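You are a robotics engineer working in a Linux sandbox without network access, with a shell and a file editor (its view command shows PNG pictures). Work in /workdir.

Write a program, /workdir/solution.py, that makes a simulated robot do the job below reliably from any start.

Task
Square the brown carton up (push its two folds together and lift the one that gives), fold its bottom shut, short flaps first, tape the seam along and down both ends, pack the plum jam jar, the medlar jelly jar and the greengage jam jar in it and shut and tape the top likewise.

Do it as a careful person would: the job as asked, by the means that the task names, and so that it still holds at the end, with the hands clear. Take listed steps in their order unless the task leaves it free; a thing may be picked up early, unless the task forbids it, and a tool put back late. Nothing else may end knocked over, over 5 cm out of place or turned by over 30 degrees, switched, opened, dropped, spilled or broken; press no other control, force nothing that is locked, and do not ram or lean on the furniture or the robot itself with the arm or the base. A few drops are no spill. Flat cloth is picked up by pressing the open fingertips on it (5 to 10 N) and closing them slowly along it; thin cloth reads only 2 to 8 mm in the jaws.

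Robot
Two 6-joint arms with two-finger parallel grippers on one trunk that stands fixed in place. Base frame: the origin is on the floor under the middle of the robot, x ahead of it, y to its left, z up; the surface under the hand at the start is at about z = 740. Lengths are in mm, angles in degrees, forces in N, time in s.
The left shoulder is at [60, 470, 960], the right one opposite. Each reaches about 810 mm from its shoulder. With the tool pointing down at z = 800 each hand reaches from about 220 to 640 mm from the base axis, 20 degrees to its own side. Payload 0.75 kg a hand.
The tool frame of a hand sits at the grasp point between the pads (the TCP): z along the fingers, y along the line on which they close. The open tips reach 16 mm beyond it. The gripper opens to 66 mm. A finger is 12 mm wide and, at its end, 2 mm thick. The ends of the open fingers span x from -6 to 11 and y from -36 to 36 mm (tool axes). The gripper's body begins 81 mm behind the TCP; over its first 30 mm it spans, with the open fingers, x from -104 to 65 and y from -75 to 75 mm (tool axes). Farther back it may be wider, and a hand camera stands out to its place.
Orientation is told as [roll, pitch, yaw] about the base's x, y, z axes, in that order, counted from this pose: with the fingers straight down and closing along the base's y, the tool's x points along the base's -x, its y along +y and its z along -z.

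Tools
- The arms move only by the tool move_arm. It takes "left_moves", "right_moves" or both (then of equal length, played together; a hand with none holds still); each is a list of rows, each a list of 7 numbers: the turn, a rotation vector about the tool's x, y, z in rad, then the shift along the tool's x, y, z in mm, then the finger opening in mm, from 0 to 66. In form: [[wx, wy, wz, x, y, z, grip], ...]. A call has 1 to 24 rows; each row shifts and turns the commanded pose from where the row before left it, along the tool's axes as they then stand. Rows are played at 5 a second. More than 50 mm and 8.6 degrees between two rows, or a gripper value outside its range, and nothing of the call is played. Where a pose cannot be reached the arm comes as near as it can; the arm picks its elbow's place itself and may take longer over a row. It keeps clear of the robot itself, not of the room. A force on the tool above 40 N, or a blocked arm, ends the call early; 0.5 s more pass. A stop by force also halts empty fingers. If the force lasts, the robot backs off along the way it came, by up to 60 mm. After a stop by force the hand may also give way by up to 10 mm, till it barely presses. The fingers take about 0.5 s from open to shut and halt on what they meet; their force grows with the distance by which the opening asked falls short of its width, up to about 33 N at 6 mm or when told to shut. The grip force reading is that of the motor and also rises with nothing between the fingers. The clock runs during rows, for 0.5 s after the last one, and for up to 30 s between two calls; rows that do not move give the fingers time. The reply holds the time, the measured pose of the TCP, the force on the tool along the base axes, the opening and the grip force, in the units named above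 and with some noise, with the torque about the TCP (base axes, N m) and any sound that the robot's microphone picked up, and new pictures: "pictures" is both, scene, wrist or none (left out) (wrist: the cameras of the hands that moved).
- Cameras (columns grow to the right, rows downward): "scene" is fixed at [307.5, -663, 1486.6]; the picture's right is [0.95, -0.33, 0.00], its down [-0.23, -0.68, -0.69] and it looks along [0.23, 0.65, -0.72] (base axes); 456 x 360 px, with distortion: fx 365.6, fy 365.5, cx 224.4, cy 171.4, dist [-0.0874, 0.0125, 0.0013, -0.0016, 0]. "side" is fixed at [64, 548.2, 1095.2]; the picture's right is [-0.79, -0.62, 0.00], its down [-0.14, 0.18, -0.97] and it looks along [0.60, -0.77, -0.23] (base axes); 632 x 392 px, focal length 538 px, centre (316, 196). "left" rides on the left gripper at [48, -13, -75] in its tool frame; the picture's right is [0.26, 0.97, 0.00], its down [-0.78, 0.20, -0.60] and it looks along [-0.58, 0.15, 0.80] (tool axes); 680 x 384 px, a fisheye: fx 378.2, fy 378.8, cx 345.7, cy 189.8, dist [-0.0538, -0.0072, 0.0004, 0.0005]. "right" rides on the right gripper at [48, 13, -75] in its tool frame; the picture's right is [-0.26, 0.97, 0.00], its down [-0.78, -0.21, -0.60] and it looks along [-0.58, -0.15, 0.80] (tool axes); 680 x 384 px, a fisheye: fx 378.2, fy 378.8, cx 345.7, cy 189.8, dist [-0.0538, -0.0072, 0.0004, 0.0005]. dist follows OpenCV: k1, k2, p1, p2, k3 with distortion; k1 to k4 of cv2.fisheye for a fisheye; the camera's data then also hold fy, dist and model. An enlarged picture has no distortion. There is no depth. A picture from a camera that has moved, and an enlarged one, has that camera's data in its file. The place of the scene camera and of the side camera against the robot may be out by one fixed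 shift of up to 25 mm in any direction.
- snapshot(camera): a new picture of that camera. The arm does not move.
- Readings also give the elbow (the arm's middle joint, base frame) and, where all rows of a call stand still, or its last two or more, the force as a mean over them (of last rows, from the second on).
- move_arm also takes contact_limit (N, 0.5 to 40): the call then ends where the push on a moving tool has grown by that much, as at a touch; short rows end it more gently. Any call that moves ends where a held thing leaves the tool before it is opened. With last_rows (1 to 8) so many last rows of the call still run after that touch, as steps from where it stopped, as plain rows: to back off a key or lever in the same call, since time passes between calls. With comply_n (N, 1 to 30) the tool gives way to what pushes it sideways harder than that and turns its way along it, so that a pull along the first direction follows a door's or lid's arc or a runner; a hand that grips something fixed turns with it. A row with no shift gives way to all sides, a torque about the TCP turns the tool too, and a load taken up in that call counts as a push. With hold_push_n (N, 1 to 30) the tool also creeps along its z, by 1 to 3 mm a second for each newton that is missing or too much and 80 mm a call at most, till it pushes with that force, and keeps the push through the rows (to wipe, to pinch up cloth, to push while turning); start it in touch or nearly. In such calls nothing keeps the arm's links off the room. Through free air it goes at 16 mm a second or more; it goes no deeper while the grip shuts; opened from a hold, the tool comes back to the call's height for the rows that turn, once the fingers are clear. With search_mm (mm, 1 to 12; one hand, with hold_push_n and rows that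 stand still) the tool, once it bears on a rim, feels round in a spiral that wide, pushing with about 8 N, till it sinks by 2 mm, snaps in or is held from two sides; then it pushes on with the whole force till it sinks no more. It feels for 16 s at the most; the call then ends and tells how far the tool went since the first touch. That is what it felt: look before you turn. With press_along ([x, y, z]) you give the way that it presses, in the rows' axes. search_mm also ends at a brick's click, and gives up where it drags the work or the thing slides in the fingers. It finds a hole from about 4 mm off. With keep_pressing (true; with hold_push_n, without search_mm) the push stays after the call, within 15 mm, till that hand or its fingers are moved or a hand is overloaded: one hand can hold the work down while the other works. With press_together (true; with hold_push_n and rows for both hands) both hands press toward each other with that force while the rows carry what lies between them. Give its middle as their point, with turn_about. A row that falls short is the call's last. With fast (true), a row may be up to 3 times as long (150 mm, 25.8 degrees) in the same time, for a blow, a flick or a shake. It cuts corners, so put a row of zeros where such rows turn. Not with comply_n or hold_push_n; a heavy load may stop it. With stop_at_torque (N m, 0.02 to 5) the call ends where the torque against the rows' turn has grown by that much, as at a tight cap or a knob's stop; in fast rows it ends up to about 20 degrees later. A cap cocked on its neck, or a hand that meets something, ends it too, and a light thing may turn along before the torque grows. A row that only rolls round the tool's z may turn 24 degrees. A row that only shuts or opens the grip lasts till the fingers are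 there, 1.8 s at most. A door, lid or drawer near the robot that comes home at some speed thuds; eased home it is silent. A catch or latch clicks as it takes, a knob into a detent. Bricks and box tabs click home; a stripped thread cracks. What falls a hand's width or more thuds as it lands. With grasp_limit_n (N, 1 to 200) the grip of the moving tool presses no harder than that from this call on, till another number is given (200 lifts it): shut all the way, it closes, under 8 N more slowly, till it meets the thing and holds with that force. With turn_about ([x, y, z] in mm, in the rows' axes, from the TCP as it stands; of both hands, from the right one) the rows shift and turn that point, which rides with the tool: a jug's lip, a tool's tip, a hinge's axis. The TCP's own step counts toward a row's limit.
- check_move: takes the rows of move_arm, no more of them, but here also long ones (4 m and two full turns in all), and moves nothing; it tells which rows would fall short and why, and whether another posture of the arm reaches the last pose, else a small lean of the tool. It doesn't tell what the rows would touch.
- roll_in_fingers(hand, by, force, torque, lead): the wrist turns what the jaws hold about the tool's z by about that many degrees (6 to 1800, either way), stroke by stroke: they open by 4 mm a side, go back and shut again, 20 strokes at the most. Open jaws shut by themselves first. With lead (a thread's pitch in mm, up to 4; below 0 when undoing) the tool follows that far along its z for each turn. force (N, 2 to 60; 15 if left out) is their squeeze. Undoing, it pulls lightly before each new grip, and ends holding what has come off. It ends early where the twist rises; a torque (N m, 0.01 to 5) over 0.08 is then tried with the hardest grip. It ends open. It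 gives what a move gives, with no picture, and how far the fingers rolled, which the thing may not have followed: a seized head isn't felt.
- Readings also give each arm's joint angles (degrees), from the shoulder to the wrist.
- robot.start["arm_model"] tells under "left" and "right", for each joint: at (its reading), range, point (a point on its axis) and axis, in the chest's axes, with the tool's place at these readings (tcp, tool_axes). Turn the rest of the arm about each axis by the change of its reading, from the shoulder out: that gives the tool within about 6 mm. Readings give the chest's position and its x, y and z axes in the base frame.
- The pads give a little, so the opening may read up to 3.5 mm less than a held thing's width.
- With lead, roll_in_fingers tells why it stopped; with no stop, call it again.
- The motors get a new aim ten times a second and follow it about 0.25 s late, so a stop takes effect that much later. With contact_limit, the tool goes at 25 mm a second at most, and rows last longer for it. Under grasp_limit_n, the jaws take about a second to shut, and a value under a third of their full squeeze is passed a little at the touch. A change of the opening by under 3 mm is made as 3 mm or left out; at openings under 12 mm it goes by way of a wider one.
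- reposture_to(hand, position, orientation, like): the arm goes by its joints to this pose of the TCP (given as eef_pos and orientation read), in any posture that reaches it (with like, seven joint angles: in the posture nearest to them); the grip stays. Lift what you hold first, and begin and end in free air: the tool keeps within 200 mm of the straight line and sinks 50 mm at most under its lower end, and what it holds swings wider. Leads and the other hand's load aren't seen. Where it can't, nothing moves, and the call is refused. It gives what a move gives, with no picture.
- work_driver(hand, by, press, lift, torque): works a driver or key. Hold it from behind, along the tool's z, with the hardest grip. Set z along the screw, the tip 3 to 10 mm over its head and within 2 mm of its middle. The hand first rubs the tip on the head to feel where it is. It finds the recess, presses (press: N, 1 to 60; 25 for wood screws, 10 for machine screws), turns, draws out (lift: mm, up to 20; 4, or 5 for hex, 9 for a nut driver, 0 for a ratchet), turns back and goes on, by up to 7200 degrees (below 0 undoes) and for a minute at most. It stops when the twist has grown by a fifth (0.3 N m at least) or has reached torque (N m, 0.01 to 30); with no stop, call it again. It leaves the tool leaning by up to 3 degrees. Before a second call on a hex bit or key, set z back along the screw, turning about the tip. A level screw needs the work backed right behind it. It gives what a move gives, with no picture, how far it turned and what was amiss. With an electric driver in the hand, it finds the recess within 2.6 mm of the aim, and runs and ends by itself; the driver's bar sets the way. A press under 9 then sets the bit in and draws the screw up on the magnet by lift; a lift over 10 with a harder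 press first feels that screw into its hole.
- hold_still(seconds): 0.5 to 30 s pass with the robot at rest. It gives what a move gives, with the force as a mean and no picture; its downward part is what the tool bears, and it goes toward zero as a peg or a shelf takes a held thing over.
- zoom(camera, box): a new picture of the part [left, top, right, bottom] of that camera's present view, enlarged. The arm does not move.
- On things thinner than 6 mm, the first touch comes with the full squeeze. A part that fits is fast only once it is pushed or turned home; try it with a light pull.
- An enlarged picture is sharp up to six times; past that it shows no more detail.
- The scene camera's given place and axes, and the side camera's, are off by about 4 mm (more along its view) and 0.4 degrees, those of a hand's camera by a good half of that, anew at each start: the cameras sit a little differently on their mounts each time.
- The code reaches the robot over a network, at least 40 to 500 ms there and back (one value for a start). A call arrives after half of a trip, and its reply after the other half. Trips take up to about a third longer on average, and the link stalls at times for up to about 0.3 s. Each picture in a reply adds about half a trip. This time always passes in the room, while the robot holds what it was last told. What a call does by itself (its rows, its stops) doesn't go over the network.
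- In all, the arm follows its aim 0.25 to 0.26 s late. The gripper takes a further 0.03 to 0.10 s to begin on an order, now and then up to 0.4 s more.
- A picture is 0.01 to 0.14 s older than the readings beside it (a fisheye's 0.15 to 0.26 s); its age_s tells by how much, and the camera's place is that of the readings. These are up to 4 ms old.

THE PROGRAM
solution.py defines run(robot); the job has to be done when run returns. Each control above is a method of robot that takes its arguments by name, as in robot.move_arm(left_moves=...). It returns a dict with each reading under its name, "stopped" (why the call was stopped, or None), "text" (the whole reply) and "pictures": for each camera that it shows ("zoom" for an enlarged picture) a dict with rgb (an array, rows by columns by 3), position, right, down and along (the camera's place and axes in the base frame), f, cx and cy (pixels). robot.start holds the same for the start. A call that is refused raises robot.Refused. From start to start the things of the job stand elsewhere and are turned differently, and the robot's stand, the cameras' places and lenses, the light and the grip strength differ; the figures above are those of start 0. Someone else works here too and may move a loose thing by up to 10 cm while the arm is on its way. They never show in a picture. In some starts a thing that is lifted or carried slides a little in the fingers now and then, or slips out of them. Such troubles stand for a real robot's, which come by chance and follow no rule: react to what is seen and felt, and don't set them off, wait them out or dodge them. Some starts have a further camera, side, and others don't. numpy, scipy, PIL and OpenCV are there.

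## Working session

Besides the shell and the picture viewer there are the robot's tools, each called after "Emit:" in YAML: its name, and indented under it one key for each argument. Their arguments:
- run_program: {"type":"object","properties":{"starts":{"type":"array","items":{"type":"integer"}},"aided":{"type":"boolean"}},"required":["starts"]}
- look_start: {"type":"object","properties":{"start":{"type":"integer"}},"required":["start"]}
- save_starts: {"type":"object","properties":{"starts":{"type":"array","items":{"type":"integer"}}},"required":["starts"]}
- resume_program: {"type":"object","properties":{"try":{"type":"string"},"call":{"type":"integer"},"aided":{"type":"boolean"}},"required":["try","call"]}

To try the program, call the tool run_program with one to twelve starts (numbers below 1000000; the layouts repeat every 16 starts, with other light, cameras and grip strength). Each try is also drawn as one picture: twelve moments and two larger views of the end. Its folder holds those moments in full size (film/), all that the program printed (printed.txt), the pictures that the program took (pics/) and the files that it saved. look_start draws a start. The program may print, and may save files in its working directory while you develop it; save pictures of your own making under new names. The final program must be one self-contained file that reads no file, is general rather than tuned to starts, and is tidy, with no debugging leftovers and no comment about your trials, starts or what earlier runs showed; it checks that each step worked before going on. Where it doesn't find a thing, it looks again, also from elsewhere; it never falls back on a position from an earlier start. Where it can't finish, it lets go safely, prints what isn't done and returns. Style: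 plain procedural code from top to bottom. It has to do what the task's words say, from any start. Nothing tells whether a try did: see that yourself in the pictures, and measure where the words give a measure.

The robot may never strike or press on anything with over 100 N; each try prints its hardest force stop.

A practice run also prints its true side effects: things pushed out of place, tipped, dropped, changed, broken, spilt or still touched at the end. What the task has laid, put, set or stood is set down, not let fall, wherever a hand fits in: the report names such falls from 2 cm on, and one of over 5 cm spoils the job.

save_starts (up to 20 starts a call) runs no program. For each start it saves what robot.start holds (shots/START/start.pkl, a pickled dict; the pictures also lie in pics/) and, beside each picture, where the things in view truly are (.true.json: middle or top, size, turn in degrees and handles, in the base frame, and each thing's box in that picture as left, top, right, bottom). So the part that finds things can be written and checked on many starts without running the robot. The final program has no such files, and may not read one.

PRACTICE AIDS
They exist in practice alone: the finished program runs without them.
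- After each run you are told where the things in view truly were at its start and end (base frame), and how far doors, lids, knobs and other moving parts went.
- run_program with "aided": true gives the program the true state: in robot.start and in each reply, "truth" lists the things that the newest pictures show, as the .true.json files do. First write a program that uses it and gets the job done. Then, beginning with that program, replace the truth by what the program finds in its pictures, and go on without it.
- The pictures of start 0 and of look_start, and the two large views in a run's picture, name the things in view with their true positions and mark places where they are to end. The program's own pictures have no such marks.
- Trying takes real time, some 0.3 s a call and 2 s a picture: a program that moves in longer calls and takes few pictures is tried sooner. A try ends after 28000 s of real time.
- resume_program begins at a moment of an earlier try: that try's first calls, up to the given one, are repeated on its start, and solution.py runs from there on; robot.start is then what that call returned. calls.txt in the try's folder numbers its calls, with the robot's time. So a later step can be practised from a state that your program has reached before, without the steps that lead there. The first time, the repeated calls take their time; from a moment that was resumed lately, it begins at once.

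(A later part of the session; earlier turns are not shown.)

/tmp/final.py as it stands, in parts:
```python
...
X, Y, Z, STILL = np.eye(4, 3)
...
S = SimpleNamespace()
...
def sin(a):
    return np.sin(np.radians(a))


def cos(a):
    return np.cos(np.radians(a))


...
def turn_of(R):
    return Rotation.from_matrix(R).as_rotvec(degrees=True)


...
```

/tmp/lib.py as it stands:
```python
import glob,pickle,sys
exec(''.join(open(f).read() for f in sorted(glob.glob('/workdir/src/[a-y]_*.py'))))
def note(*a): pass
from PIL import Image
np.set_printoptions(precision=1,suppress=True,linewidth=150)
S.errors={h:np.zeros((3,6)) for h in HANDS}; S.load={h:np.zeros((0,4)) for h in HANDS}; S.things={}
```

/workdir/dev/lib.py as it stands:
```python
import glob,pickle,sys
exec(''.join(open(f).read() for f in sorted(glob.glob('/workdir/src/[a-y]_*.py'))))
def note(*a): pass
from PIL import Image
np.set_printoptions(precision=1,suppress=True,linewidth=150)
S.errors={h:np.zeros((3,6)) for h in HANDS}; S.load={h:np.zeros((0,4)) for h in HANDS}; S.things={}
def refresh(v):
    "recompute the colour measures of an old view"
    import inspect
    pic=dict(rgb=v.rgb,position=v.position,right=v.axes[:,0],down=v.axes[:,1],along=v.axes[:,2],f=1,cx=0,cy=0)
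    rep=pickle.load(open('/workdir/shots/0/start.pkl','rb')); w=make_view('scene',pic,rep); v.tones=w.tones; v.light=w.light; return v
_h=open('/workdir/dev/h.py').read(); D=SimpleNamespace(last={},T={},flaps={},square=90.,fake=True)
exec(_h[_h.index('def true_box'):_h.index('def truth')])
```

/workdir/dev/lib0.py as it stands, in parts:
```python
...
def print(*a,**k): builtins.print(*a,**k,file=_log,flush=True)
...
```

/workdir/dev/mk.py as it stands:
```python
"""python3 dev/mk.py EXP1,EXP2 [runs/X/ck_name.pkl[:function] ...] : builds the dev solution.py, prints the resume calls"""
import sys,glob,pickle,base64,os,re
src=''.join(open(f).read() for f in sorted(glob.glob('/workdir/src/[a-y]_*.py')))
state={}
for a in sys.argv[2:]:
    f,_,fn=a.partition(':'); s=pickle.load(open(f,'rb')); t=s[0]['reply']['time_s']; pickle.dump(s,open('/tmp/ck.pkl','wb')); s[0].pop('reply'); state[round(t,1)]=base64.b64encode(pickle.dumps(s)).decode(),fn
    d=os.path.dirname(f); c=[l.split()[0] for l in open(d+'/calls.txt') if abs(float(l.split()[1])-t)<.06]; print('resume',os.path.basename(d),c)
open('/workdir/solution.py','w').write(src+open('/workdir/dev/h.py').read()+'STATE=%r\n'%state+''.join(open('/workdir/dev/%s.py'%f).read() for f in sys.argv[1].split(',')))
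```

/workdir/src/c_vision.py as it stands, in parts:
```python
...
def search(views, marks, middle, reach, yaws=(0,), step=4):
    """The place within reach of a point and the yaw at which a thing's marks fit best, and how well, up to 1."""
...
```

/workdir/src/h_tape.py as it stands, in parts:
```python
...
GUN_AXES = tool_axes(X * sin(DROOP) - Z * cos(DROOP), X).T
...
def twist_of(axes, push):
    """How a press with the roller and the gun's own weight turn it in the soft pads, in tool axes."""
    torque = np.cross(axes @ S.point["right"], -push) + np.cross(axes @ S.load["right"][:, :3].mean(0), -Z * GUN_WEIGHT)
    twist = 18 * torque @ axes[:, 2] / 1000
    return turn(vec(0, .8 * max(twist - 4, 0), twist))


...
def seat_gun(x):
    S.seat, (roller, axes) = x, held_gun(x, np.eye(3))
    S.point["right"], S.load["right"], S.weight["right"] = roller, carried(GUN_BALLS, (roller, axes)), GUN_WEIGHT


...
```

View /workdir/v/a.png

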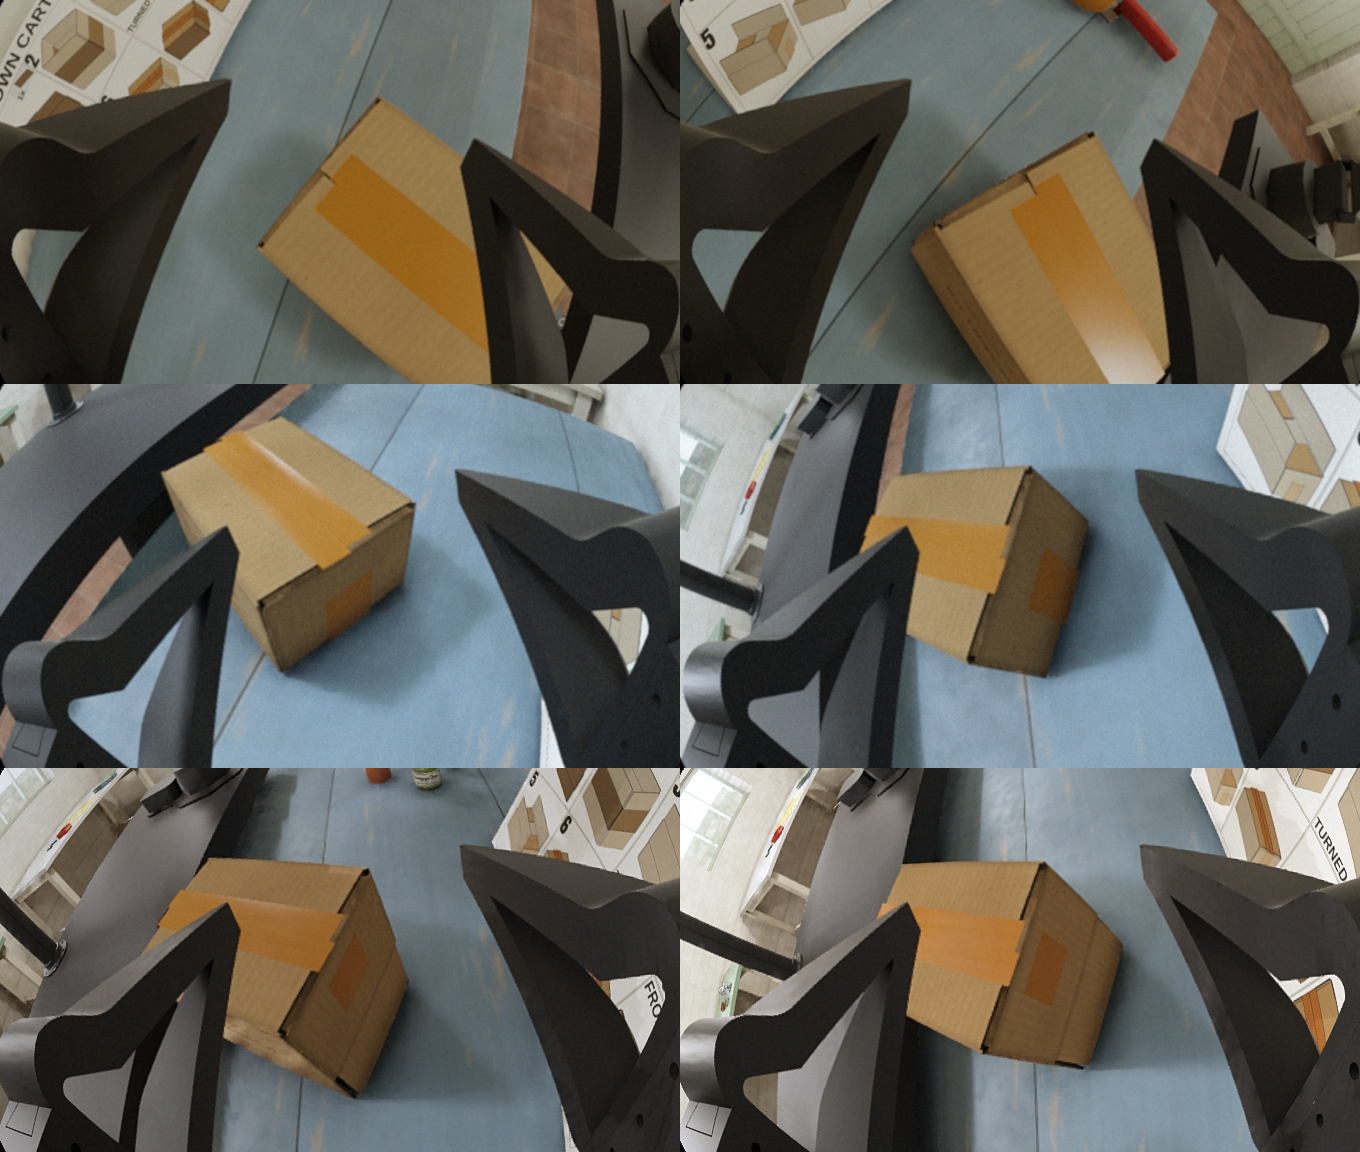

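```bash
cd /workdir && python3 - <<'E'
import glob,re
rows=[]
for d in sorted(glob.glob('runs/07[4-9]*')+glob.glob('runs/08*')):
    try: L=open(d+'/log.txt').read().split('\n')
    except: continue
    idx=[i for i,l in enumerate(L) if l.startswith('hold tape')]+[len(L)]
    prev_fail=False
    for a,b in zip(idx,idx[1:]):
        seg=L[a:b]; g=[float(l.split()[-1]) for l in seg if l.startswith('   seat')]
        lag=[re.search(r'lag \((\S+) (\S+) (\S+)\)',l).groups() for l in seg if l.startswith('(116 ')]
        if len(lag)<3: continue
        tw=[re.search(r'\((.*)\)',l)[1].split()[5] for l in seg if l.startswith('   seat')]
        T=[]
        for l in seg:
            if l.startswith('TROUBLE') or l.startswith('CK'): break
            if l.startswith('tape'): T.append([float(x) for x in l.strip()[6:-1].split()])
        top=[t for t in T if len(t)==13]; k=max([i for i,t in enumerate(T) if len(t)==13],default=None)
        far=T[k+1:] if k is not None else []
        f=lambda ts:''.join('#' if max(c)>12 else '.' for c in zip(*ts))
        rows.append((g[1],d[5:],' '.join(x[0] for x in lag),' '.join(tw[:7]),f(top)[-3:],f(far),'2nd' if prev_fail else ''))
        prev_fail=any(l.startswith('TROUBLE') for l in seg[:60]) and not any(l.startswith('CK') for l in seg[:50])
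for r in sorted(rows): print('%2d %-13s lag %-9s tw %-42s %s %s %s'%r)
E
```

```text
17 074_start23   lag 2 4 1     tw 0.95 0.75 3.5 3.3 4.7 -0.1 3.4             ###  2nd
20 074_start23   lag 1 1 -0    tw 0.89 -0.05 -2.8 3.6 4.6 -1 1.7             ###  
21 074_start23   lag -1 -2 -2  tw 1.1 0.46 4 1.2 4 -1.1 2.3                  ###  2nd
21 074_start23   lag 3 5 3     tw 0.74 0.97 0.09 1.6 3.9 2 2                 ### ######## 2nd
21 078_start23   lag -0 0 -2   tw 0.92 0.38 -4.7 -1.8 3.4 3.6 -0.84          ### ######## 
21 078_start23   lag -0 1 -0   tw 0.92 1.4 6 2.6 4.9 4.7 -0.9                ### ######## 
22 078_start150  lag 0 0 -2    tw 2.4 1.4 7.3 3.6 4.7 5.1 0.12               ###  2nd
22 078_start150  lag 0 2 -0    tw 0.29 1.5 4.6 3.7 5.7 6.3 -0.08             ###  
22 078_start150  lag 1 2 -3    tw 0.3 2.2 7.8 2.2 4.7 5.4 0.29               ###  
22 082_start139  lag 0 1 1     tw -0.44 -0.2 -2.8 -0.31 4.2 9.4 2.5          ##.  
22 082_start139  lag 0 3 2     tw -0.42 -0.05 -3.5 -0.51 5.8 8.8 1.6         ### ######## 2nd
22 082_start139  lag 2 3 1     tw -0.57 0.18 -4.4 -0.39 4.4 7.5 0.98         ##.  
22 082_start139  lag 4 4 2     tw -0.44 -0.3 -3.1 -4.3 0.25 6.1 -0.33        ### ######## 2nd
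23 074_start2    lag 1 1 -3    tw 4.3 4.1 3.3 5.3 4.9 2 0.15                 ...  
23 074_start2    lag 4 6 3     tw 0.39 0.54 -2.6 -2.7 3 -1 0.37              ### ######## 2nd
23 074_start2    lag 6 7 3     tw 0.44 0.48 0.36 -1.4 3.5 -1.1 0.97          ### ######## 
23 074_start5    lag 3 5 3     tw -0.08 -0.49 -2.5 -3.2 4.2 0.29 1.7         ### ######## 
23 074_start5    lag 4 5 5     tw -0.15 -0.36 -2.3 -4.3 1.1 -0.31 1.8        #..  
23 074_start5    lag 4 6 3     tw -0.22 1.6 -1.9 -3.6 -0.4 -0.46 0.72        ### ######## 2nd
23 078_start150  lag 0 1 -1    tw 1.3 1.7 -4.2 4 5.6 5.9 -0.04               ###  2nd
23 078_start150  lag 0 1 -2    tw 1.7 2.4 -3.3 3.6 5.6 5.7 -0.17             ### ######## 2nd
23 078_start150  lag 3 3 2     tw -0.03 2.2 6.2 3 4.6 5.1 -0.01              ### ######## 2nd
23 079_start150  lag 1 1 -2    tw 1.6 0.96 5.7 2.5 5.5 8.5 2.2                 
24 074_start10   lag 1 3 2     tw 0.31 0.2 1.7 1.2 4.3 -1.5 0.52             ### ######## 
24 074_start10   lag 2 3 2     tw 0.53 0.2 -2.8 -3.4 1.1 -0.91 0.61          ### ######## 
24 082_start210  lag 2 2 0     tw -0.08 0.28 3.3 0.2 3.8 7.3 1.6             ### ######## 
25 074_start14   lag 0 3 3     tw 0.33 0.09 1.6 0.63 4.2 -0.89 0.98          ### ######## 
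25 082_start209  lag 3 3 3     tw -0.25 1.4 -3.5 0.92 5 6.7 -0.3             ### ######## 
25 082_start209  lag 4 5 4     tw -0.58 -0.83 -1.4 2.1 5.4 7.5 0.25          ### ######## 
25 082_start210  lag 2 4 4     tw -0.28 0.16 2.1 0.09 4.5 6.2 0.33           ### ######## 
26 074_start14   lag 3 4 4     tw 0.29 0.11 0.33 0.53 3.9 -0.59 1.1          ### ######## 
27 078_start155  lag 5 8 7     tw 0.32 0.84 -3.5 -5.4 -0.1 3.9 -1.4          ###  
27 078_start155  lag 6 7 4     tw -0.12 0.42 4 0.34 4 4.5 -0.5               ### ######## 
27 078_start155  lag 7 8 7     tw -0.02 0.63 -2.2 -0.78 3.6 4.8 -1.1         ### ######## 2nd
29 082_start201  lag 4 6 5     tw 0.17 0.89 -3.1 -0.76 4 6.6 -0.02           ### ######## 
29 082_start201  lag 6 7 6     tw 0.46 0.86 -0.21 -0.28 4.6 8.3 1.4          ### ######## 
30 074_start12   lag 10 11 10  tw 0.29 0.17 -3.1 -4.8 3.8 -1.9 -4.4          ### ######## 2nd
30 074_start8    lag 5 5 2     tw 1 1.1 6.4 3.4 4.7 -0.15 -1.6               ### ######## 2nd
31 074_start12   lag 4 6 6     tw 0.95 -0.25 -1.1 -1.1 4.6 -1.8 -1.9         ### ######## 
31 074_start12   lag 6 6 5     tw 0.53 -0 -0.72 -0.94 3.8 -1.6 -3            ##.  
31 074_start8    lag 4 4 1     tw 1.4 0.71 -3.3 2.1 4.6 -0.84 -2.5           ### ######## 
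31 074_start8    lag 4 6 4     tw 1.5 0.76 1 0.09 3.4 -0.94 0.23             ###  
32 074_start3    lag 9 10 8    tw -0.42 2.7 4.8 2 4.3 -0.42 0.9              ### ######## 
32 082_start15   lag 3 4 4     tw 1.8 1.2 -0.07 2.8 6.2 7.4 1.1              ### ######## 
32 082_start15   lag 4 3 4     tw 1.9 1.1 -3.7 1.9 6.2 7.8 1.8               ### ######## 
32 082_start205  lag 6 7 7     tw -0.18 2.1 -2.7 2.8 5.5 7.6 0.3             ### ######## 2nd
32 082_start205  lag 6 8 5     tw 0.01 2.5 5 1.7 5.1 8.4 1.5                 ### ######## 
32 082_start207  lag 8 10 8    tw -0.13 0.75 0.5 1.5 6 8.9 1.9               ### ######## 
32 082_start6    lag 4 6 4     tw 1.2 0.83 3.5 -0.23 3.6 5.4 -1.1            ### ######## 
32 082_start6    lag 5 7 5     tw 1.1 0.39 5.1 1.7 4.2 5.6 -0.39             ### ######## 
33 074_start3    lag 7 8 7     tw -0.11 0.94 1.2 2.6 4.9 -0.05 -3.6          ### ######## 
33 078_start0    lag 8 10 8    tw 0.75 0.29 -2.7 -0.68 5.1 5.8 -0.1          ### ######## 
33 078_start0    lag 8 9 8     tw 0.69 0.29 -1.3 0.87 4.8 5.4 -0.31          ### ######## 
33 078_start15   lag 1 2 1     tw 2.4 0.99 5.2 2.4 5 5.3 0.31                ### ######## 
33 078_start27   lag 8 9 9     tw 0.14 0.73 3.8 1.5 5.4 5.4 -0.16            ### ######## 
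33 078_start27   lag 9 10 10   tw 0.04 0.77 -2.4 -0.78 4.3 5.8 -0.51         ### ######## 
33 082_start205  lag 6 9 10    tw -0.29 0.89 -2.7 -0.97 5.5 6.9 0.44         ### .......# 
33 082_start207  lag 3 5 5     tw 0.26 1 4 0.98 4.8 6.6 0.2                  ### ######## 2nd
33 082_start207  lag 4 7 4     tw 0.11 0.48 4.5 1.4 4.7 6.5 0.76             ### ...##### 
33 082_start212  lag 5 6 5     tw 0.29 0.62 2.5 -0.3 3.3 6.1 0.64              
33 082_start212  lag 9 11 9    tw 0.14 1.5 5.4 1.5 5.3 5.9 0.45              ### ######## 2nd
```

```bash
cd /workdir && python3 - <<'E'
import glob,re
rows=[]
for d in sorted(glob.glob('runs/078*')+glob.glob('runs/08*')):
    try: L=open(d+'/log.txt').read().split('\n')
    except: continue
    idx=[i for i,l in enumerate(L) if l.startswith('hold tape')]+[len(L)]
    for a,b in zip(idx,idx[1:]):
        seg=L[a:b]; k=[i for i,l in enumerate(seg) if l.startswith('(88 12')]
        if not k: continue
        k=k[0]; T=[]
        for l in seg:
            if l.startswith('TROUBLE') or l.startswith('CK'): break
            if l.startswith('tape'): T.append([float(x) for x in l.strip()[6:-1].split()])
        top=[t for t in T if len(t)==13]; f=''.join('#' if max(c)>12 else '.' for c in zip(*top))[-2:]
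        P=lambda l:[float(x) for x in re.search(r'\(([^()]*)\)[^()]*$',l)[1].split()]
        s0,s1=P(seg[k-2]),P(seg[k+1])
        rows.append((float(seg[k+1].split()[-1]),d[5:],P(seg[k-1])[0],P(seg[k])[0],s1[5]-s0[5],s1[3]-s0[3],s1[1]-s0[1],f))
for r in sorted(rows): print('%2d %-13s lag89 %3d lag88 %3d dtw %5.1f dx %5.1f dy %4.1f %s'%r)
E
sed -n 1,316p src/b_motion.py
```

```text
21 078_start23   lag89  -8 lag88  -6 dtw  -3.4 dx  -2.1 dy  0.3 ##
21 078_start23   lag89  -8 lag88  -2 dtw   2.9 dx  -1.0 dy -1.3 ##
22 082_start139  lag89  -7 lag88  -4 dtw  -1.2 dx  -0.5 dy -0.3 ##
22 082_start139  lag89  -7 lag88  -3 dtw   2.5 dx  -0.3 dy -0.1 #.
22 082_start139  lag89  -7 lag88  -1 dtw   4.0 dx   0.2 dy -0.6 #.
22 082_start139  lag89  -7 lag88   0 dtw   3.0 dx  -0.9 dy -0.3 ##
23 078_start150  lag89 -10 lag88  -6 dtw  -3.2 dx  -0.8 dy -0.4 ##
23 078_start150  lag89 -10 lag88  -1 dtw   8.2 dx  -1.4 dy -1.6 ##
23 078_start150  lag89  -9 lag88  -6 dtw  -5.6 dx  -1.5 dy  0.3 ##
23 078_start150  lag89  -7 lag88  -4 dtw  -3.7 dx  -0.3 dy  0.2 ##
23 078_start150  lag89  -6 lag88  -5 dtw  -0.9 dx   0.2 dy -0.6 ##
24 078_start150  lag89  -9 lag88  -1 dtw   6.9 dx  -1.8 dy -1.4 ##
25 082_start209  lag89  -7 lag88  -2 dtw   3.5 dx   1.7 dy -1.1 ##
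25 082_start209  lag89  -5 lag88   0 dtw   4.4 dx  -1.0 dy -0.8 ##
25 082_start210  lag89  -7 lag88  -5 dtw  -2.0 dx  -0.8 dy -0.2 ##
25 082_start210  lag89  -5 lag88  -4 dtw  -3.1 dx  -1.0 dy  0.0 ##
27 078_start155  lag89  -8 lag88  -4 dtw  -3.7 dx  -0.8 dy -0.2 ##
27 078_start155  lag89  -8 lag88  -2 dtw   1.4 dx  -0.2 dy -0.6 ##
27 078_start155  lag89  -7 lag88  -4 dtw  -1.9 dx  -0.8 dy  0.2 ##
29 082_start201  lag89  -7 lag88  -4 dtw  -0.1 dx  -1.2 dy -0.3 ##
29 082_start201  lag89  -7 lag88  -2 dtw   2.3 dx  -0.3 dy -0.2 ##
32 078_start0    lag89  -8 lag88  -2 dtw   2.0 dx  -1.0 dy -0.3 ##
32 082_start205  lag89  -7 lag88  -5 dtw  -3.3 dx  -0.8 dy  0.3 ##
32 082_start205  lag89  -7 lag88  -2 dtw   5.5 dx  -2.1 dy -0.6 ##
32 082_start207  lag89  -9 lag88  -5 dtw  -3.1 dx  -0.8 dy -0.5 ##
32 082_start212  lag89  -7 lag88  -6 dtw  -3.9 dx  -0.4 dy -0.1 ##
33 078_start0    lag89  -7 lag88  -2 dtw   2.2 dx  -0.2 dy -0.5 ##
33 078_start15   lag89  -6 lag88  -4 dtw  -2.8 dx  -0.3 dy  0.4 ##
33 078_start27   lag89  -7 lag88  -2 dtw   1.6 dx  -0.4 dy -0.2 ##
33 078_start27   lag89  -6 lag88  -5 dtw  -2.3 dx  -1.4 dy -0.3 ##
33 082_start15   lag89  -7 lag88  -3 dtw   2.9 dx   1.0 dy -2.1 ##
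33 082_start15   lag89   5 lag88 -10 dtw   5.6 dx   0.3 dy -2.1 ##
33 082_start205  lag89  -5 lag88  -2 dtw   1.7 dx   0.2 dy -0.4 ##
33 082_start207  lag89  -8 lag88  -6 dtw  -3.0 dx  -1.0 dy -0.3 ##
33 082_start207  lag89  -6 lag88  -4 dtw   1.0 dx  -0.4 dy -0.6 ##
33 082_start212  lag89  -8 lag88  -4 dtw  -2.8 dx  -1.1 dy  0.1 
33 082_start6    lag89 -10 lag88  -4 dtw  -3.4 dx   0.2 dy  0.1 ##
33 082_start6    lag89  -9 lag88  -3 dtw  -3.7 dx  -1.4 dy  0.2 ##

# ---------------------------------------------------------------- readings

def read_pose(reply, hand):
    """The TCP's pose as the motors tell it."""
    R = Rotation.from_euler("xyz", reply[hand + "_orientation"], degrees=True).as_matrix() @ TOOL_DOWN
    return np.array(reply[hand + "_eef_pos"], float), R


def read_joints(reply, hand):
    coarse = np.delete(np.array(reply[hand + "_joint angles"], float), 2)
    fine = ideal_joints(hand, *read_pose(reply, hand), flip_of(coarse))[0]
    return np.r_[np.clip(fine[:3], coarse[:3] - .05, coarse[:3] + .05), coarse[3:]]


def take(reply):
    S.reply = reply
    S.joints = {hand: read_joints(reply, hand) for hand in HANDS}
    return reply


def where(hand):
    return true_pose(hand, S.joints[hand])


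def aimed(hand):
    return true_pose(hand, S.aim[hand])


def lag(hand):
    """How far the fingertips are from where they are told to be."""
    return where(hand)[0] - aimed(hand)[0]


def width(hand):
    return S.reply[hand + "_gripper_width"]


def wait(seconds):
    take(S.robot.hold_still(seconds=seconds))


# ---------------------------------------------------------------- moving

JOINT_FRICTION, JOINT_STIFFNESS = vec(.1, .55, .45, .28, .22, .17), vec(1.25, 4.6, 4, 1.2, 1.2, .2)
NOTHING, NOWHERE = np.zeros((0, 4)), np.zeros((1, 4))
FULL_GRIP = 200
HELD_WIDTHS = {"carton": (1.4, 5), "tape gun": (17, 28), "jar": (42, 54)}


def strain(hand, q, force, point):
    """How far the joints must be ordered on to exert a force at a point given in tool axes."""
    p, R = true_pose(hand, q + np.eye(7, 6) * .1)
    places = p + R @ point
    return (places[:6] - places[6]) @ force / np.radians(.1) / 1000 / JOINT_STIFFNESS


def command_for(hand, q):
    """The order that brings the joints to q in spite of their friction, their sag and what they bear."""
    S.lead[hand] = np.clip(S.lead[hand] + (q - S.aim[hand]) / .2, -1, 1)
    S.aim[hand] = q
    sag = vec(0, .7 * sin(q[1] + 11) + .9 * sin(q[1] + q[2]) - .35, .45 * sin(q[1] + q[2]), 0, 0, 0)
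    if S.weight[hand]:
        sag -= strain(hand, q, Z * S.weight[hand], S.load[hand][:, :3].mean(0))
    return q + S.lead[hand] * JOINT_FRICTION + S.trim[hand] - sag + strain(hand, q, S.push[hand], S.point[hand])


def start_afresh(hand):
    """Takes the place where the arm stands as its aim."""
    S.aim[hand], S.command[hand] = S.joints[hand], links(hand, S.joints[hand])[:2]
    S.lead[hand], S.trim[hand], S.push[hand], S.unsure[hand] = np.zeros(6), np.zeros(6), STILL, True


def reposture(hand, q):
    tcp, R = links(hand, q)[:2]
    angles = Rotation.from_matrix(R @ TOOL_DOWN).as_euler("xyz", degrees=True)
    take(S.robot.reposture_to(hand=hand, position=tcp.tolist(), orientation=angles.tolist(), like=np.insert(q, 2, 0).tolist()))
    S.aim[hand], S.command[hand], S.unsure[hand] = q, (tcp, R), False


def play(track, **options):
    """Plays a track: for each row, by hand, joint angles, an opening and a push. Tells whether it ran to its end."""
    rows = {hand: [] for hand in track[0]}
    for step in track:
        old = dict(S.command)
        for hand, (q, S.opening[hand], S.push[hand]) in step.items():
            S.command[hand] = links(hand, command_for(hand, q))[:2]
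        parts = int(max(max(norm(S.command[h][0] - old[h][0]) / 49, norm(turn_of(S.command[h][1] @ old[h][1].T)) / 8.4)
                        for h in step)) + 1
        for hand in step:
            poses = [between(old[hand], S.command[hand], k / parts) for k in range(parts + 1)]
            rows[hand] += [[*np.radians(turn_of(a[1].T @ b[1])).tolist(), *((b[0] - a[0]) @ a[1]).tolist(), float(S.opening[hand])]
                           for a, b in zip(poses, poses[1:])]
    count = len(next(iter(rows.values())))
    for part in np.array_split(np.arange(count), (count + 23) // 24):
        reply = take(S.robot.move_arm(**{h + "_moves": [r[i] for i in part] for h, r in rows.items()}, **options))
        stopped = reply["stopped"] or "out of reach" in reply["text"]
        if stopped:
            note("STOP", reply["stopped"] or [t for t in reply["text"].split("\n") if "out of reach" in t])  #D
            for hand in HANDS if reply["stopped"] else rows:
                start_afresh(hand)
        for hand in rows:
            if S.weight[hand] and (width(hand) < HELD_WIDTHS[S.held[hand]][0] / 2 or "left the tool" in str(stopped)):
                S.weight[hand] = 0
                raise Trouble("the %s has slipped out of the fingers" % S.held[hand])
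        if stopped:
            return False
    return True


def goal(hand, pose=None, opening=None, push=None):
    """A waypoint: a hand's pose, opening and the force that it exerts. What is left out stays."""
    return {hand: (pose, opening, push)}


def glide(*waypoints, speed=20, spin=5, **options):
    """Moves the fingertips along straight lines. speed and spin are the most mm and degrees of a row."""
    hands = [h for h in HANDS if any(h in w for w in waypoints)]
    now, track = {h: (aimed(h), S.opening[h], S.push[h]) for h in hands}, []
    for waypoint in waypoints:
        then = {h: [old if new is None else new for old, new in zip(now[h], waypoint.get(h, now[h]))] for h in hands}
        count = int(max(max(norm(then[h][0][0] - now[h][0][0]) / speed, norm(then[h][2] - now[h][2]) / 2.5,
                            norm(turn_of(then[h][0][1] @ now[h][0][1].T)) / spin) for h in hands) + .99)
        for share in np.linspace(0, 1, max(count, 1) + 1)[1:]:
            found = {h: joints_for(h, between(now[h][0], then[h][0], share), flip_of(S.aim[h])) for h in hands}
            last = {h: track[-1][h][0] if track else S.aim[h] for h in hands}
            if any(room < 0 or np.abs(q - last[h]).max() > 90 for h, (q, room) in found.items()):
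                note("REACH", found)  #D
                raise Trouble("a move is out of the arm's reach")
            track.append({h: (found[h][0], then[h][1], now[h][2] + (then[h][2] - now[h][2]) * share) for h in hands})
        now = then
    return play(track, **options)


def go(hand, *poses, **options):
    return glide(*[goal(hand, pose) for pose in poses], **options)


def shift(hand, by, **options):
    return go(hand, moved(aimed(hand), by), **options)


def grip(hand, opening, **options):
    return glide(*[goal(hand, opening=opening)] * 2, **options)


def take_hold(hand, thing, squeeze=FULL_GRIP):
    grip(hand, 0, grasp_limit_n=squeeze)
    note("hold", thing, width(hand), lag(hand))  #D
    if not HELD_WIDTHS[thing][0] < width(hand) < HELD_WIDTHS[thing][1]:
        raise Trouble("the fingers have missed the %s" % thing)
    S.held[hand] = thing


def let_go(hand, opening):
    S.held[hand], S.load[hand], S.weight[hand], S.point[hand] = None, NOTHING, 0, STILL
    grip(hand, opening)


def touch_down(*hands):
    """Lowers the fingertips till they bear on something. Returns the heights at which they do."""
    for _ in range(9):
        sinking = [h for h in hands if lag(h)[2] + S.reply[h + "_ft_force"][2] < 16]
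        if sinking:
            glide({h: (moved(aimed(h), -Z * 2.5), None, None) for h in sinking})
    note("touch", *[(where(h)[0][2], lag(h)[2], S.reply[h + "_ft_force"][2]) for h in hands])  #D
    return {h: where(h)[0][2] for h in hands}


def correct(hand, most, gain=.9, way=None):
    """Trims a hand's orders by what it falls short of its aim, but not the way it pushes. Returns that, in mm."""
    p, R = where(hand)
    way = S.push[hand] / (norm(S.push[hand]) + 1e-9) if way is None else way
    off = lag(hand) + (R - aimed(hand)[1]) @ S.point[hand]
    short = S.aim[hand] - joints_for(hand, (p - way * (off @ way), R), flip_of(S.aim[hand]))[0]
    off = norm(off - way * (off @ way))
    if off > 1.5:
        S.trim[hand] = np.clip(S.trim[hand] + short * gain, -most, most)
        S.lead[hand] = np.clip(S.lead[hand] + short / .1, -1, 1)
    return off


def settle(*hands, most=2):
    """Trims the orders, by at most so many degrees, till the hands stand where they are aimed."""
    for _ in range(3):
        off = [goal(h) for h in hands if correct(h, most) > 1.5]
        if not off:
            return
        glide(*[dict(item for waypoint in off for item in waypoint.items())] * 2)


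def slacken(*hands):
    for hand in hands:
        S.trim[hand] = np.zeros(6)


def force_through(*waypoints, **options):
    """Moves along waypoints against a load, trimming the orders at each."""
    for waypoint in waypoints:
        if not glide(waypoint, **options):
            raise Trouble("a hand is blocked")
        for hand in waypoint:
            correct(hand, vec(7, 3, 3, 4, 6, 4), .7)


# ---------------------------------------------------------------- finding a way

FIXED = [DECK, (vec(0, 0, TABLE - 50), np.eye(3), vec(2000, 2000, 50)), (vec(-220, 0, 1200), np.eye(3), vec(80, 150, 400))] + [
    (p - Z * 60, np.eye(3), vec(60, 80, 80)) for p in SHOULDER.values()]
PACE = vec(6, 5, 6, 9, 8, 12)
REST = vec(10, -25, 85, 0, 95, 10)


def obstacles(*but):
    return FIXED + [block for name, blocks in S.things.items() if name not in but for block in blocks]


def clearance(hand, q, opening, blocks, other=None):
    """The gap between an arm at q and the blocks or the other arm."""
    balls = arm_balls(hand, q, opening)
    other = arm_balls(OTHER[hand], S.aim[OTHER[hand]], S.opening[OTHER[hand]]) if other is None else other
    return np.minimum(block_gap(balls, blocks), ball_gap(balls, other) - 12)


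def joint_line(a, b, pace=PACE):
    return np.linspace(a, b, int(np.abs((b - a) / pace).max()) + 2)[1:]


def find_way(hand, end, opening):
    """Corners of a free path of the joints, found by growing two random trees toward each other."""
    blocks, start = obstacles(), S.aim[hand]
    ends = np.array([start, end])
    snug = np.minimum(clearance(hand, ends, opening, blocks), 22) - 2

    def free(a, b):
        q = joint_line(a, b, PACE / 4)
        away = np.abs((q[:, None] - ends) / PACE).max(-1)
        return (clearance(hand, q, opening, blocks) > np.minimum((snug + 4 * away).min(1), 20)).all()

    trees, random = [[[start]], [[end]]], np.random.default_rng(1)
    way = [start, end] if free(start, end) else None
    for attempt in range(1500):
        if way:
            break
        mine, theirs = trees[attempt % 2], trees[1 - attempt % 2]
        middle = start + (end - start) * random.random()
        target = middle + (REST - middle) * random.random() * vec(1, 1, 1, .3, .3, .3) + random.normal(size=6) * PACE * 3
        branch = min(mine, key=lambda b: norm((b[-1] - target) / PACE))
        new = joint_line(branch[-1], np.clip(target, JOINT_LOW + 4, JOINT_HIGH - 4), PACE * random.uniform(1, 6))[0]
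        if abs(new[4]) > 12 and free(branch[-1], new):
            mine.append(branch + [new])
            other = min(theirs, key=lambda b: norm((b[-1] - new) / PACE))
            if free(new, other[-1]):
                way = (mine[-1] + other[::-1])[::1 if attempt % 2 == 0 else -1]
    if not way:
        raise Trouble("no free way for the %s arm" % hand)
    corners = [0]
    while corners[-1] < len(way) - 1:
        here = corners[-1]
        corners.append(next(k for k in range(len(way) - 1, here, -1) if k == here + 1 or free(way[here], way[k])))
    return [way[k] for k in corners]


def travel(hand, q, opening=None, pace=1.0):
    """Takes an arm through free air to joint angles q."""
    opening = S.opening[hand] if opening is None else opening
    for _ in range(2):
        if S.unsure[hand]:
            reposture(hand, S.joints[hand])
        S.trim[hand] = np.zeros(6)
        corners = find_way(hand, q, max(opening, S.opening[hand]))
        steps = np.vstack([joint_line(a, b, PACE * pace) for a, b in zip(corners, corners[1:])])
        steps = steps[np.abs(steps[:, 4]) > min(6, abs(q[4]) - .1)]
        flips = np.flatnonzero(np.diff(np.sign(np.r_[S.aim[hand][4], steps[:, 4]])))
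        for k, part in enumerate(np.split(steps, flips)):
            if k:
                reposture(hand, part[0])
            if len(part) and not play([{hand: (step, opening, STILL)} for step in part]):
                break
        else:
            return
    raise Trouble("the %s arm was stopped on its way" % hand)


def rest(*hands):
    for hand in hands:
        travel(hand, REST)


def posture(hand, ways, opening=66, but=(), other=None, least=-1e9, spare=1):
    """Of several ways, each a list of poses, the one that the arm follows with most room.

    Returns its number and the joint angles at its first pose. least is the gap that it has to keep,
    spare the degrees to the joints' limits.
    """
    best, blocks = (-1e9, None, None), [b for b in obstacles(*but) if b is not FIXED[1]]
    for number, poses in enumerate(ways):
        for flip in (1, -1):
            q, room = map(np.array, zip(*[joints_for(hand, pose, flip) for pose in poses]))
            if room.min() < spare or np.abs(np.diff(q, axis=0)).max(initial=0) > 100:
                continue
            gap = clearance(hand, q, opening, blocks, other).min()
            score = min(room.min(), 15) + 2 * min(gap, 12) - .01 * np.abs(q[0] - S.aim[hand]).sum()
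            if gap > least and score > best[0]:
                best = score, number, q[0]
    if best[1] is None:
        raise Trouble("the %s arm cannot reach" % hand)
    best[0] > 25 or note("posture", hand, *best)  #D
    return best[1:]


def first_that_works(plan, choices):
    for choice in choices:
        with suppress(Trouble):
            return choice, plan(choice)
    raise Unreachable("the arm has no room or reach for a step")
```

```bash
cd /workdir && cat dev/x30.py; python3 dev/mk.py yt,x30 runs/082_start205/ck_10.pkl
```

```text
def experiment():
    D.dense=True
    stow_gun(); stand_at(work_place(), WORK_BEARING, upper_end(S.box)); fetch_gun(); checkpoint('gun'); lay_tape(); return_gun(); survey(); is_taped()
resume 082_start205 ['833']
```

Emit:
resume_program:
  try: "082_start205"
  call: 833
  aided: true

```text
start 205: the program ran to its end; ended at 1651 s after 128 calls; force stops 0; side effects: none; picture: runs/083_start205/film.png
truly, at the start (base frame, mm): brown carton middle [359.0, -215.0, 742.0], turned -6.0 degrees; plum jam jar middle [404.0, -14.0, 772.0], turned 19.0 degrees; brown carton inside top [354.0, -256.0, 813.0], turned -6.0 degrees; medlar jelly jar middle [434.0, 85.0, 772.0], turned -146.0 degrees; greengage jam jar middle [553.0, 38.0, 772.0], turned -20.0 degrees; brown carton left wall middle [329.0, -211.0, 748.0], turned to 2.0 degrees (shut 90.0, open 0.0); brown carton left bottom flap middle [320.0, -291.0, 748.0], turned to 0.0 degrees (shut 90.0, open 0.0); brown carton left top flap middle [338.0, -132.0, 748.0], turned to 0.0 degrees (shut 90.0, open 0.0); brown carton front bottom flap middle [349.0, -298.0, 742.0], turned to 0.0 degrees (shut 90.0, open 0.0); brown carton front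 top flap middle [368.0, -131.0, 742.0], turned to 0.0 degrees (shut 90.0, open 0.0); brown carton back wall middle [498.0, -230.0, 751.0], turned to 178.0 degrees (shut 90.0, open 0.0); brown carton back bottom flap middle [488.0, -314.0, 751.0], turned to 0.0 degrees (shut 90.0, open 0.0); brown carton back top flap middle [507.0, -147.0, 751.0], turned to 0.0 degrees (shut 90.0, open 0.0); brown carton right bottom flap middle [519.0, -313.0, 744.0], turned to -0.0 degrees (shut 90.0, open 0.0); red tape gun middle [405.0, -503.0, 769.0], turned -7.0 degrees
truly, at the end (base frame, mm): brown carton middle [331.0, -177.0, 790.0], turned 151.0 degrees; brown carton left top flap middle [421.0, -146.0, 834.0], turned to 90.0 degrees (shut 90.0, open 0.0); brown carton left wall middle [453.0, -162.0, 790.0], turned to 87.3 degrees (shut 90.0, open 0.0); brown carton front top flap middle [349.0, -146.0, 838.0], turned to 90.2 degrees (shut 90.0, open 0.0); brown carton back top flap middle [379.0, -80.0, 838.0], turned to 90.3 degrees (shut 90.0, open 0.0); leaflet middle [750.0, -270.0, 873.0], turned -81.0 degrees; brown carton right top flap middle [307.0, -79.0, 834.0], turned to 90.0 degrees (shut 90.0, open 0.0); brown carton back wall middle [396.0, -48.0, 790.0], turned to 92.7 degrees (shut 90.0, open 0.0); red tape gun middle [410.0, -502.0, 769.0], turned 3.0 degrees; brown carton right wall middle [275.0, -63.0, 790.0], turned to 87.3 degrees (shut 90.0, open 0.0)
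truly, parts that move: brown carton left wall turns from 90 (shut) to 0 (open) degrees: 2 at the start, 2 to 135 on the way, 87.3 at the end; brown carton left bottom flap turns from 90 (shut) to 0 (open) degrees: 0 at the start, -4.5 to 105.5 on the way, 89.7 at the end; brown carton left top flap turns from 90 (shut) to 0 (open) degrees: 0 at the start, 0 to 102.5 on the way, 90 at the end; brown carton front bottom flap turns from 90 (shut) to 0 (open) degrees: 0 at the start, 0 to 90.4 on the way, 90 at the end; brown carton front top flap turns from 90 (shut) to 0 (open) degrees: 0 at the start, -0.5 to 90.4 on the way, 90.2 at the end; brown carton back wall turns from 90 (shut) to 0 (open) degrees: 178 at the start, 45 to 178 on the way, 92.7 at the end; brown carton back bottom flap turns from 90 (shut) to 0 (open) degrees: 0 at the start, -0.1 to 90.4 on the way, 90 at the end; brown carton back top flap turns from 90 (shut) to 0 (open) degrees: 0 at the start, -2.7 to 90.3 on the way, 90.3 at the end
```

```bash
cd /workdir && cut -c1-140 runs/083_start205/log.txt | sed -n '8,34p;/^tape/p'
```

```text
CK gun t 1466.3
   seat (-0.1 -1.7 -1.7 0.41 -1.3 1.1) 0.84 32
recheck hold_long_flaps 0.98 3.2
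held C (364 -112 790) yaw 151 up (-0 0 57) sq 87 lb:90 lt:90 fb:90 ft:90 bb:90 bt:90 rb:90 rt:90 L (3 -1 3) (0 -1 22) 24 R (3 2 2) (2 1 -6) 
(124 -45 90) lag (1 -0 -0)
   TRUE roller (117 -42 3) e 91 axis (2.5 -0.01) model err (8 -3 1) box (6 0 -2) 0.69
(116 -45 90 -5) lag (8 2 -0)
   TRUE roller (117 -41 13) e 90 axis (0.99 3) model err (7 -2 -9) box (6 0 -2) 0.69
(116 -25 90 -5 -1) lag (10 -4 -0)
   TRUE roller (117 -26 19) e 91 axis (5.1 4) model err (9 -4 -13) box (6 0 -2) 0.69
(116 -6 90 -3 -1.5) lag (8 -0 -1)
   TRUE roller (116 -4 17) e 91 axis (7.5 3) model err (3 -2 -15) box (6 0 -2) 0.69
(92 13 90 -2) lag (-5 0 -4)
   TRUE roller (79 15 8) e 91 axis (4.8 2) model err (3 -1 -9) box (6 0 -2) 0.69
   seat (2.1 -0.99 -0.14 -1.7 1.6 -3) 0.84 33
(89 14 90 -2) lag (-6 -4 -5)
   TRUE roller (69 15 2) e 93 axis (4.5 -0.02) model err (8 -3 -2) box (6 0 -2) 0.69
(88 12 90 -1.5 7) lag (-3 -2 -0)
   TRUE roller (72 14 -0) e 92 axis (-3.3 0.01) model err (10 -3 5) box (6 0 -2) 0.69
   seat (2.6 -1.5 -1.1 -1.6 2.3 -1.1) 0.84 33
(8 12 90 -1.5 7) lag (4 -1 1)
   TRUE roller (3 15 1) e 91 axis (-2.4 0) model err (10 -4 4) box (6 0 -2) 0.66
(-45 12 88 -1.5 7) lag (1 -1 0)
   TRUE roller (-58 15 1) e 90 axis (-0.6 -0) model err (11 -4 1) box (6 0 -2) 0.69
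(-92 12 84 -1.5 7) lag (-3 -3 3)
(-91 12 64 -1.5 3) lag (-4 -4 -1)
   seat (0.56 -1.8 -1.1 -1.4 4 5.8) 0.84 33
tape (98 98 96 98 96 97 98 96)
tape (80 80 79 79 76 74 74 76 76 77 0 0 -0)
tape (-0 -0 -0 -0 -0 0 0 0 76 75 73 74 76)
tape (38 35 43 40 41 38 37 36)
```

```bash
cd /workdir && for f in $(grep -l "TRUE roller" runs/0[6-8]*/log.txt); do g=$(grep "   seat" $f | head -1 | awk '{print $NF}'); echo $f grip $g; grep -A1 "^(124 -45\|^(116 \|^(88 12\|^(8 12" $f | grep -v "^--" | paste - - | cut -c1-135 | head -6; done | tail -50; cat > /tmp/tw.py <<'E'
exec(open('/workdir/dev/lib.py').read())
S.point={'right':STILL}; S.weight={'right':0}; seat_gun(np.zeros(6))
for pitch,press,down in ((90,0,0),(90,-5,0),(90,-5,-1),(90,-3,-1.5),(90,-2,0),(90,-1.5,7),(45,-2,2.5),(25,5,0),(25,6,0)):
    along,left=X,Y
    nose, push = along * cos(pitch) - Z * sin(pitch), along * press - Z * down
    gun = np.column_stack([nose, np.cross(nose, left), -left])
    print(pitch,press,down,turn_of(twist_of(gun @ GUN_AXES.T, push)))
E
python3 /tmp/tw.py
```

```text
posture left 20 0 (49 42 50 30 57 128)	(124 -45 90) lag (-1 -1 -1)
(116 -45 90 -5) lag (7 4 -1)	(116 -25 90 -5 -1) lag (9 -1 1)
(116 -6 90 -3 -1.5) lag (7 -2 -0)	(92 13 90 -2) lag (-5 -2 -5)
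runs/071_start23/log.txt grip 16.9
(124 -45 90) lag (0 1 -1)	(116 -45 90 -5) lag (0 0 -1)
(116 -25 90 -5 -1) lag (-1 -0 0)	(116 -6 90 -3 -1.5) lag (-4 6 -2)
(92 13 90 -2) lag (2 1 -2)	(8 12 89 -1.5 4) lag (-7 -3 -1)
posture left 19.8 0 (49 40 53 33 59 130)	(124 -45 90) lag (-1 -5 1)
(116 -45 90 -5) lag (-2 2 -1)	(116 -25 90 -5 -1) lag (-2 -1 -1)
(116 -6 90 -3 -1.5) lag (-5 -1 -3)	(92 13 90 -2) lag (1 1 -2)
runs/071_start27/log.txt grip 33
(124 -45 90) lag (0 0 -0)	(116 -45 90 -5) lag (7 3 -0)
(116 -25 90 -5 -1) lag (9 -1 1)	(116 -6 90 -3 -1.5) lag (8 2 -0)
(92 13 90 -2) lag (-5 -2 -3)	(8 12 89 -1.5 4) lag (0 0 -0)
posture left 21 0 (52 40 53 26 58 132)	(124 -45 90) lag (-0 -2 1)
(116 -45 90 -5) lag (11 3 -1)	(116 -25 90 -5 -1) lag (11 -3 1)
(116 -6 90 -3 -1.5) lag (10 0 -0)	(92 13 90 -2) lag (-7 -3 -2)
runs/071_start6/log.txt grip 33
(124 -45 90) lag (-0 1 -1)	(116 -45 90 -5) lag (6 4 0)
(116 -25 90 -5 -1) lag (7 1 0)	(116 -6 90 -3 -1.5) lag (4 1 -2)
(92 13 90 -2) lag (-6 -2 -4)	(8 12 89 -1.5 4) lag (2 2 1)
posture left 21 0 (51 38 57 28 56 134)	
runs/071_start9/log.txt grip 33
(124 -45 90) lag (-1 0 -0)	(116 -45 90 -5) lag (9 3 -1)
(116 -25 90 -5 -1) lag (10 -1 -1)	(116 -6 90 -3 -1.5) lag (9 1 0)
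(92 13 90 -2) lag (-5 -1 -2)	(8 12 89 -1.5 4) lag (0 -0 1)
posture left 18.9 0 (49 37 59 33 58 131)	(124 -45 90) lag (-1 -2 1)
(116 -45 90 -5) lag (9 1 -1)	(116 -25 90 -5 -1) lag (11 -2 -1)
(116 -6 90 -3 -1.5) lag (8 1 -2)	(92 13 90 -2) lag (-7 1 -4)
runs/073_start23/log.txt grip 21
(124 -45 90) lag (-3 -1 -1)	   TRUE roller (126 -46 -13) e 88 axis (-0.41 -2) model err (-6 1 17) box (1 1 3) 0.57
(116 -45 90 -5) lag (-1 -0 0)	   TRUE roller (117 -47 -11) e 89 axis (-6.1 -0.99) model err (-3 2 15) box (0 1 3) 0.51
(116 -25 90 -5 -1) lag (0 0 1)	   TRUE roller (116 -26 -11) e 89 axis (-7.7 -0.99) model err (-1 1 17) box (0 1 3) 0.51
(116 -6 90 -3 -1.5) lag (-4 4 -2)	   TRUE roller (119 -4 -16) e 87 axis (-6.1 -2) model err (-13 3 16) box (0 1 3) 0.51
(8 12 89 -1.5 4) lag (-8 -3 -3)	   TRUE roller (-34 16 17) e 99 axis (0.88 5.9) model err (29 -7 -19) box (1 1 3) 0.53
(124 -45 90) lag (-0 -1 -1)	   TRUE roller (123 -44 -7) e 89 axis (2.1 -1) model err (1 -3 9) box (1 2 2) 0.1
runs/079_start150/log.txt grip 23
(124 -45 90) lag (1 2 -0)	   TRUE roller (128 -40 -5) e 89 axis (0.57 -1) model err (-2 -3 8) box (2 1 -2) 0.46
(116 -45 90 -5) lag (1 -0 0)	   TRUE roller (117 -44 -3) e 89 axis (-5.3 0.01) model err (-1 -1 7) box (2 1 -2) 0.46
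(116 -25 90 -5 -1) lag (1 -2 1)	   TRUE roller (116 -25 3) e 89 axis (-1.9 1) model err (1 -2 2) box (2 1 -2) 0.46
(116 -6 90 -3 -1.5) lag (-2 2 -2)	   TRUE roller (117 -4 -8) e 88 axis (-4.6 -0.99) model err (-8 0 8) box (2 1 -3) 0.52
(88 12 90 -1.5 7) lag (-7 1 -0)	   TRUE roller (89 15 0) e 87 axis (4.9 -0.01) model err (-11 -1 2) box (2 1 -3) 0.4
(8 12 90 -1.5 7) lag (6 3 1)	   TRUE roller (25 15 -0) e 86 axis (1.2 -0) model err (-2 -2 5) box (2 1 -3) 0.4
runs/083_start205/log.txt grip 32
(124 -45 90) lag (1 -0 -0)	   TRUE roller (117 -42 3) e 91 axis (2.5 -0.01) model err (8 -3 1) box (6 0 -2) 0.69
(116 -45 90 -5) lag (8 2 -0)	   TRUE roller (117 -41 13) e 90 axis (0.99 3) model err (7 -2 -9) box (6 0 -2) 0.69
(116 -25 90 -5 -1) lag (10 -4 -0)	   TRUE roller (117 -26 19) e 91 axis (5.1 4) model err (9 -4 -13) box (6 0 -2) 0.69
(116 -6 90 -3 -1.5) lag (8 -0 -1)	   TRUE roller (116 -4 17) e 91 axis (7.5 3) model err (3 -2 -15) box (6 0 -2) 0.69
(88 12 90 -1.5 7) lag (-3 -2 -0)	   TRUE roller (72 14 -0) e 92 axis (-3.3 0.01) model err (10 -3 5) box (6 0 -2) 0.69
(8 12 90 -1.5 7) lag (4 -1 1)	   TRUE roller (3 15 1) e 91 axis (-2.4 0) model err (10 -4 4) box (6 0 -2) 0.66
90 0 0 [ 0.  0. -0.]
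90 -5 0 [  0.   0. -13.]
90 -5 -1 [  0.    0.  -13.4]
90 -3 -1.5 [ 0.   0.  -8.4]
90 -2 0 [ 0.   0.  -5.2]
90 -1.5 7 [ 0.  0. -1.]
45 -2 2.5 [ 0.  0. -5.]
25 5 0 [ 0.   5.9 11.4]
25 6 0 [-0.   7.1 12.9]
```

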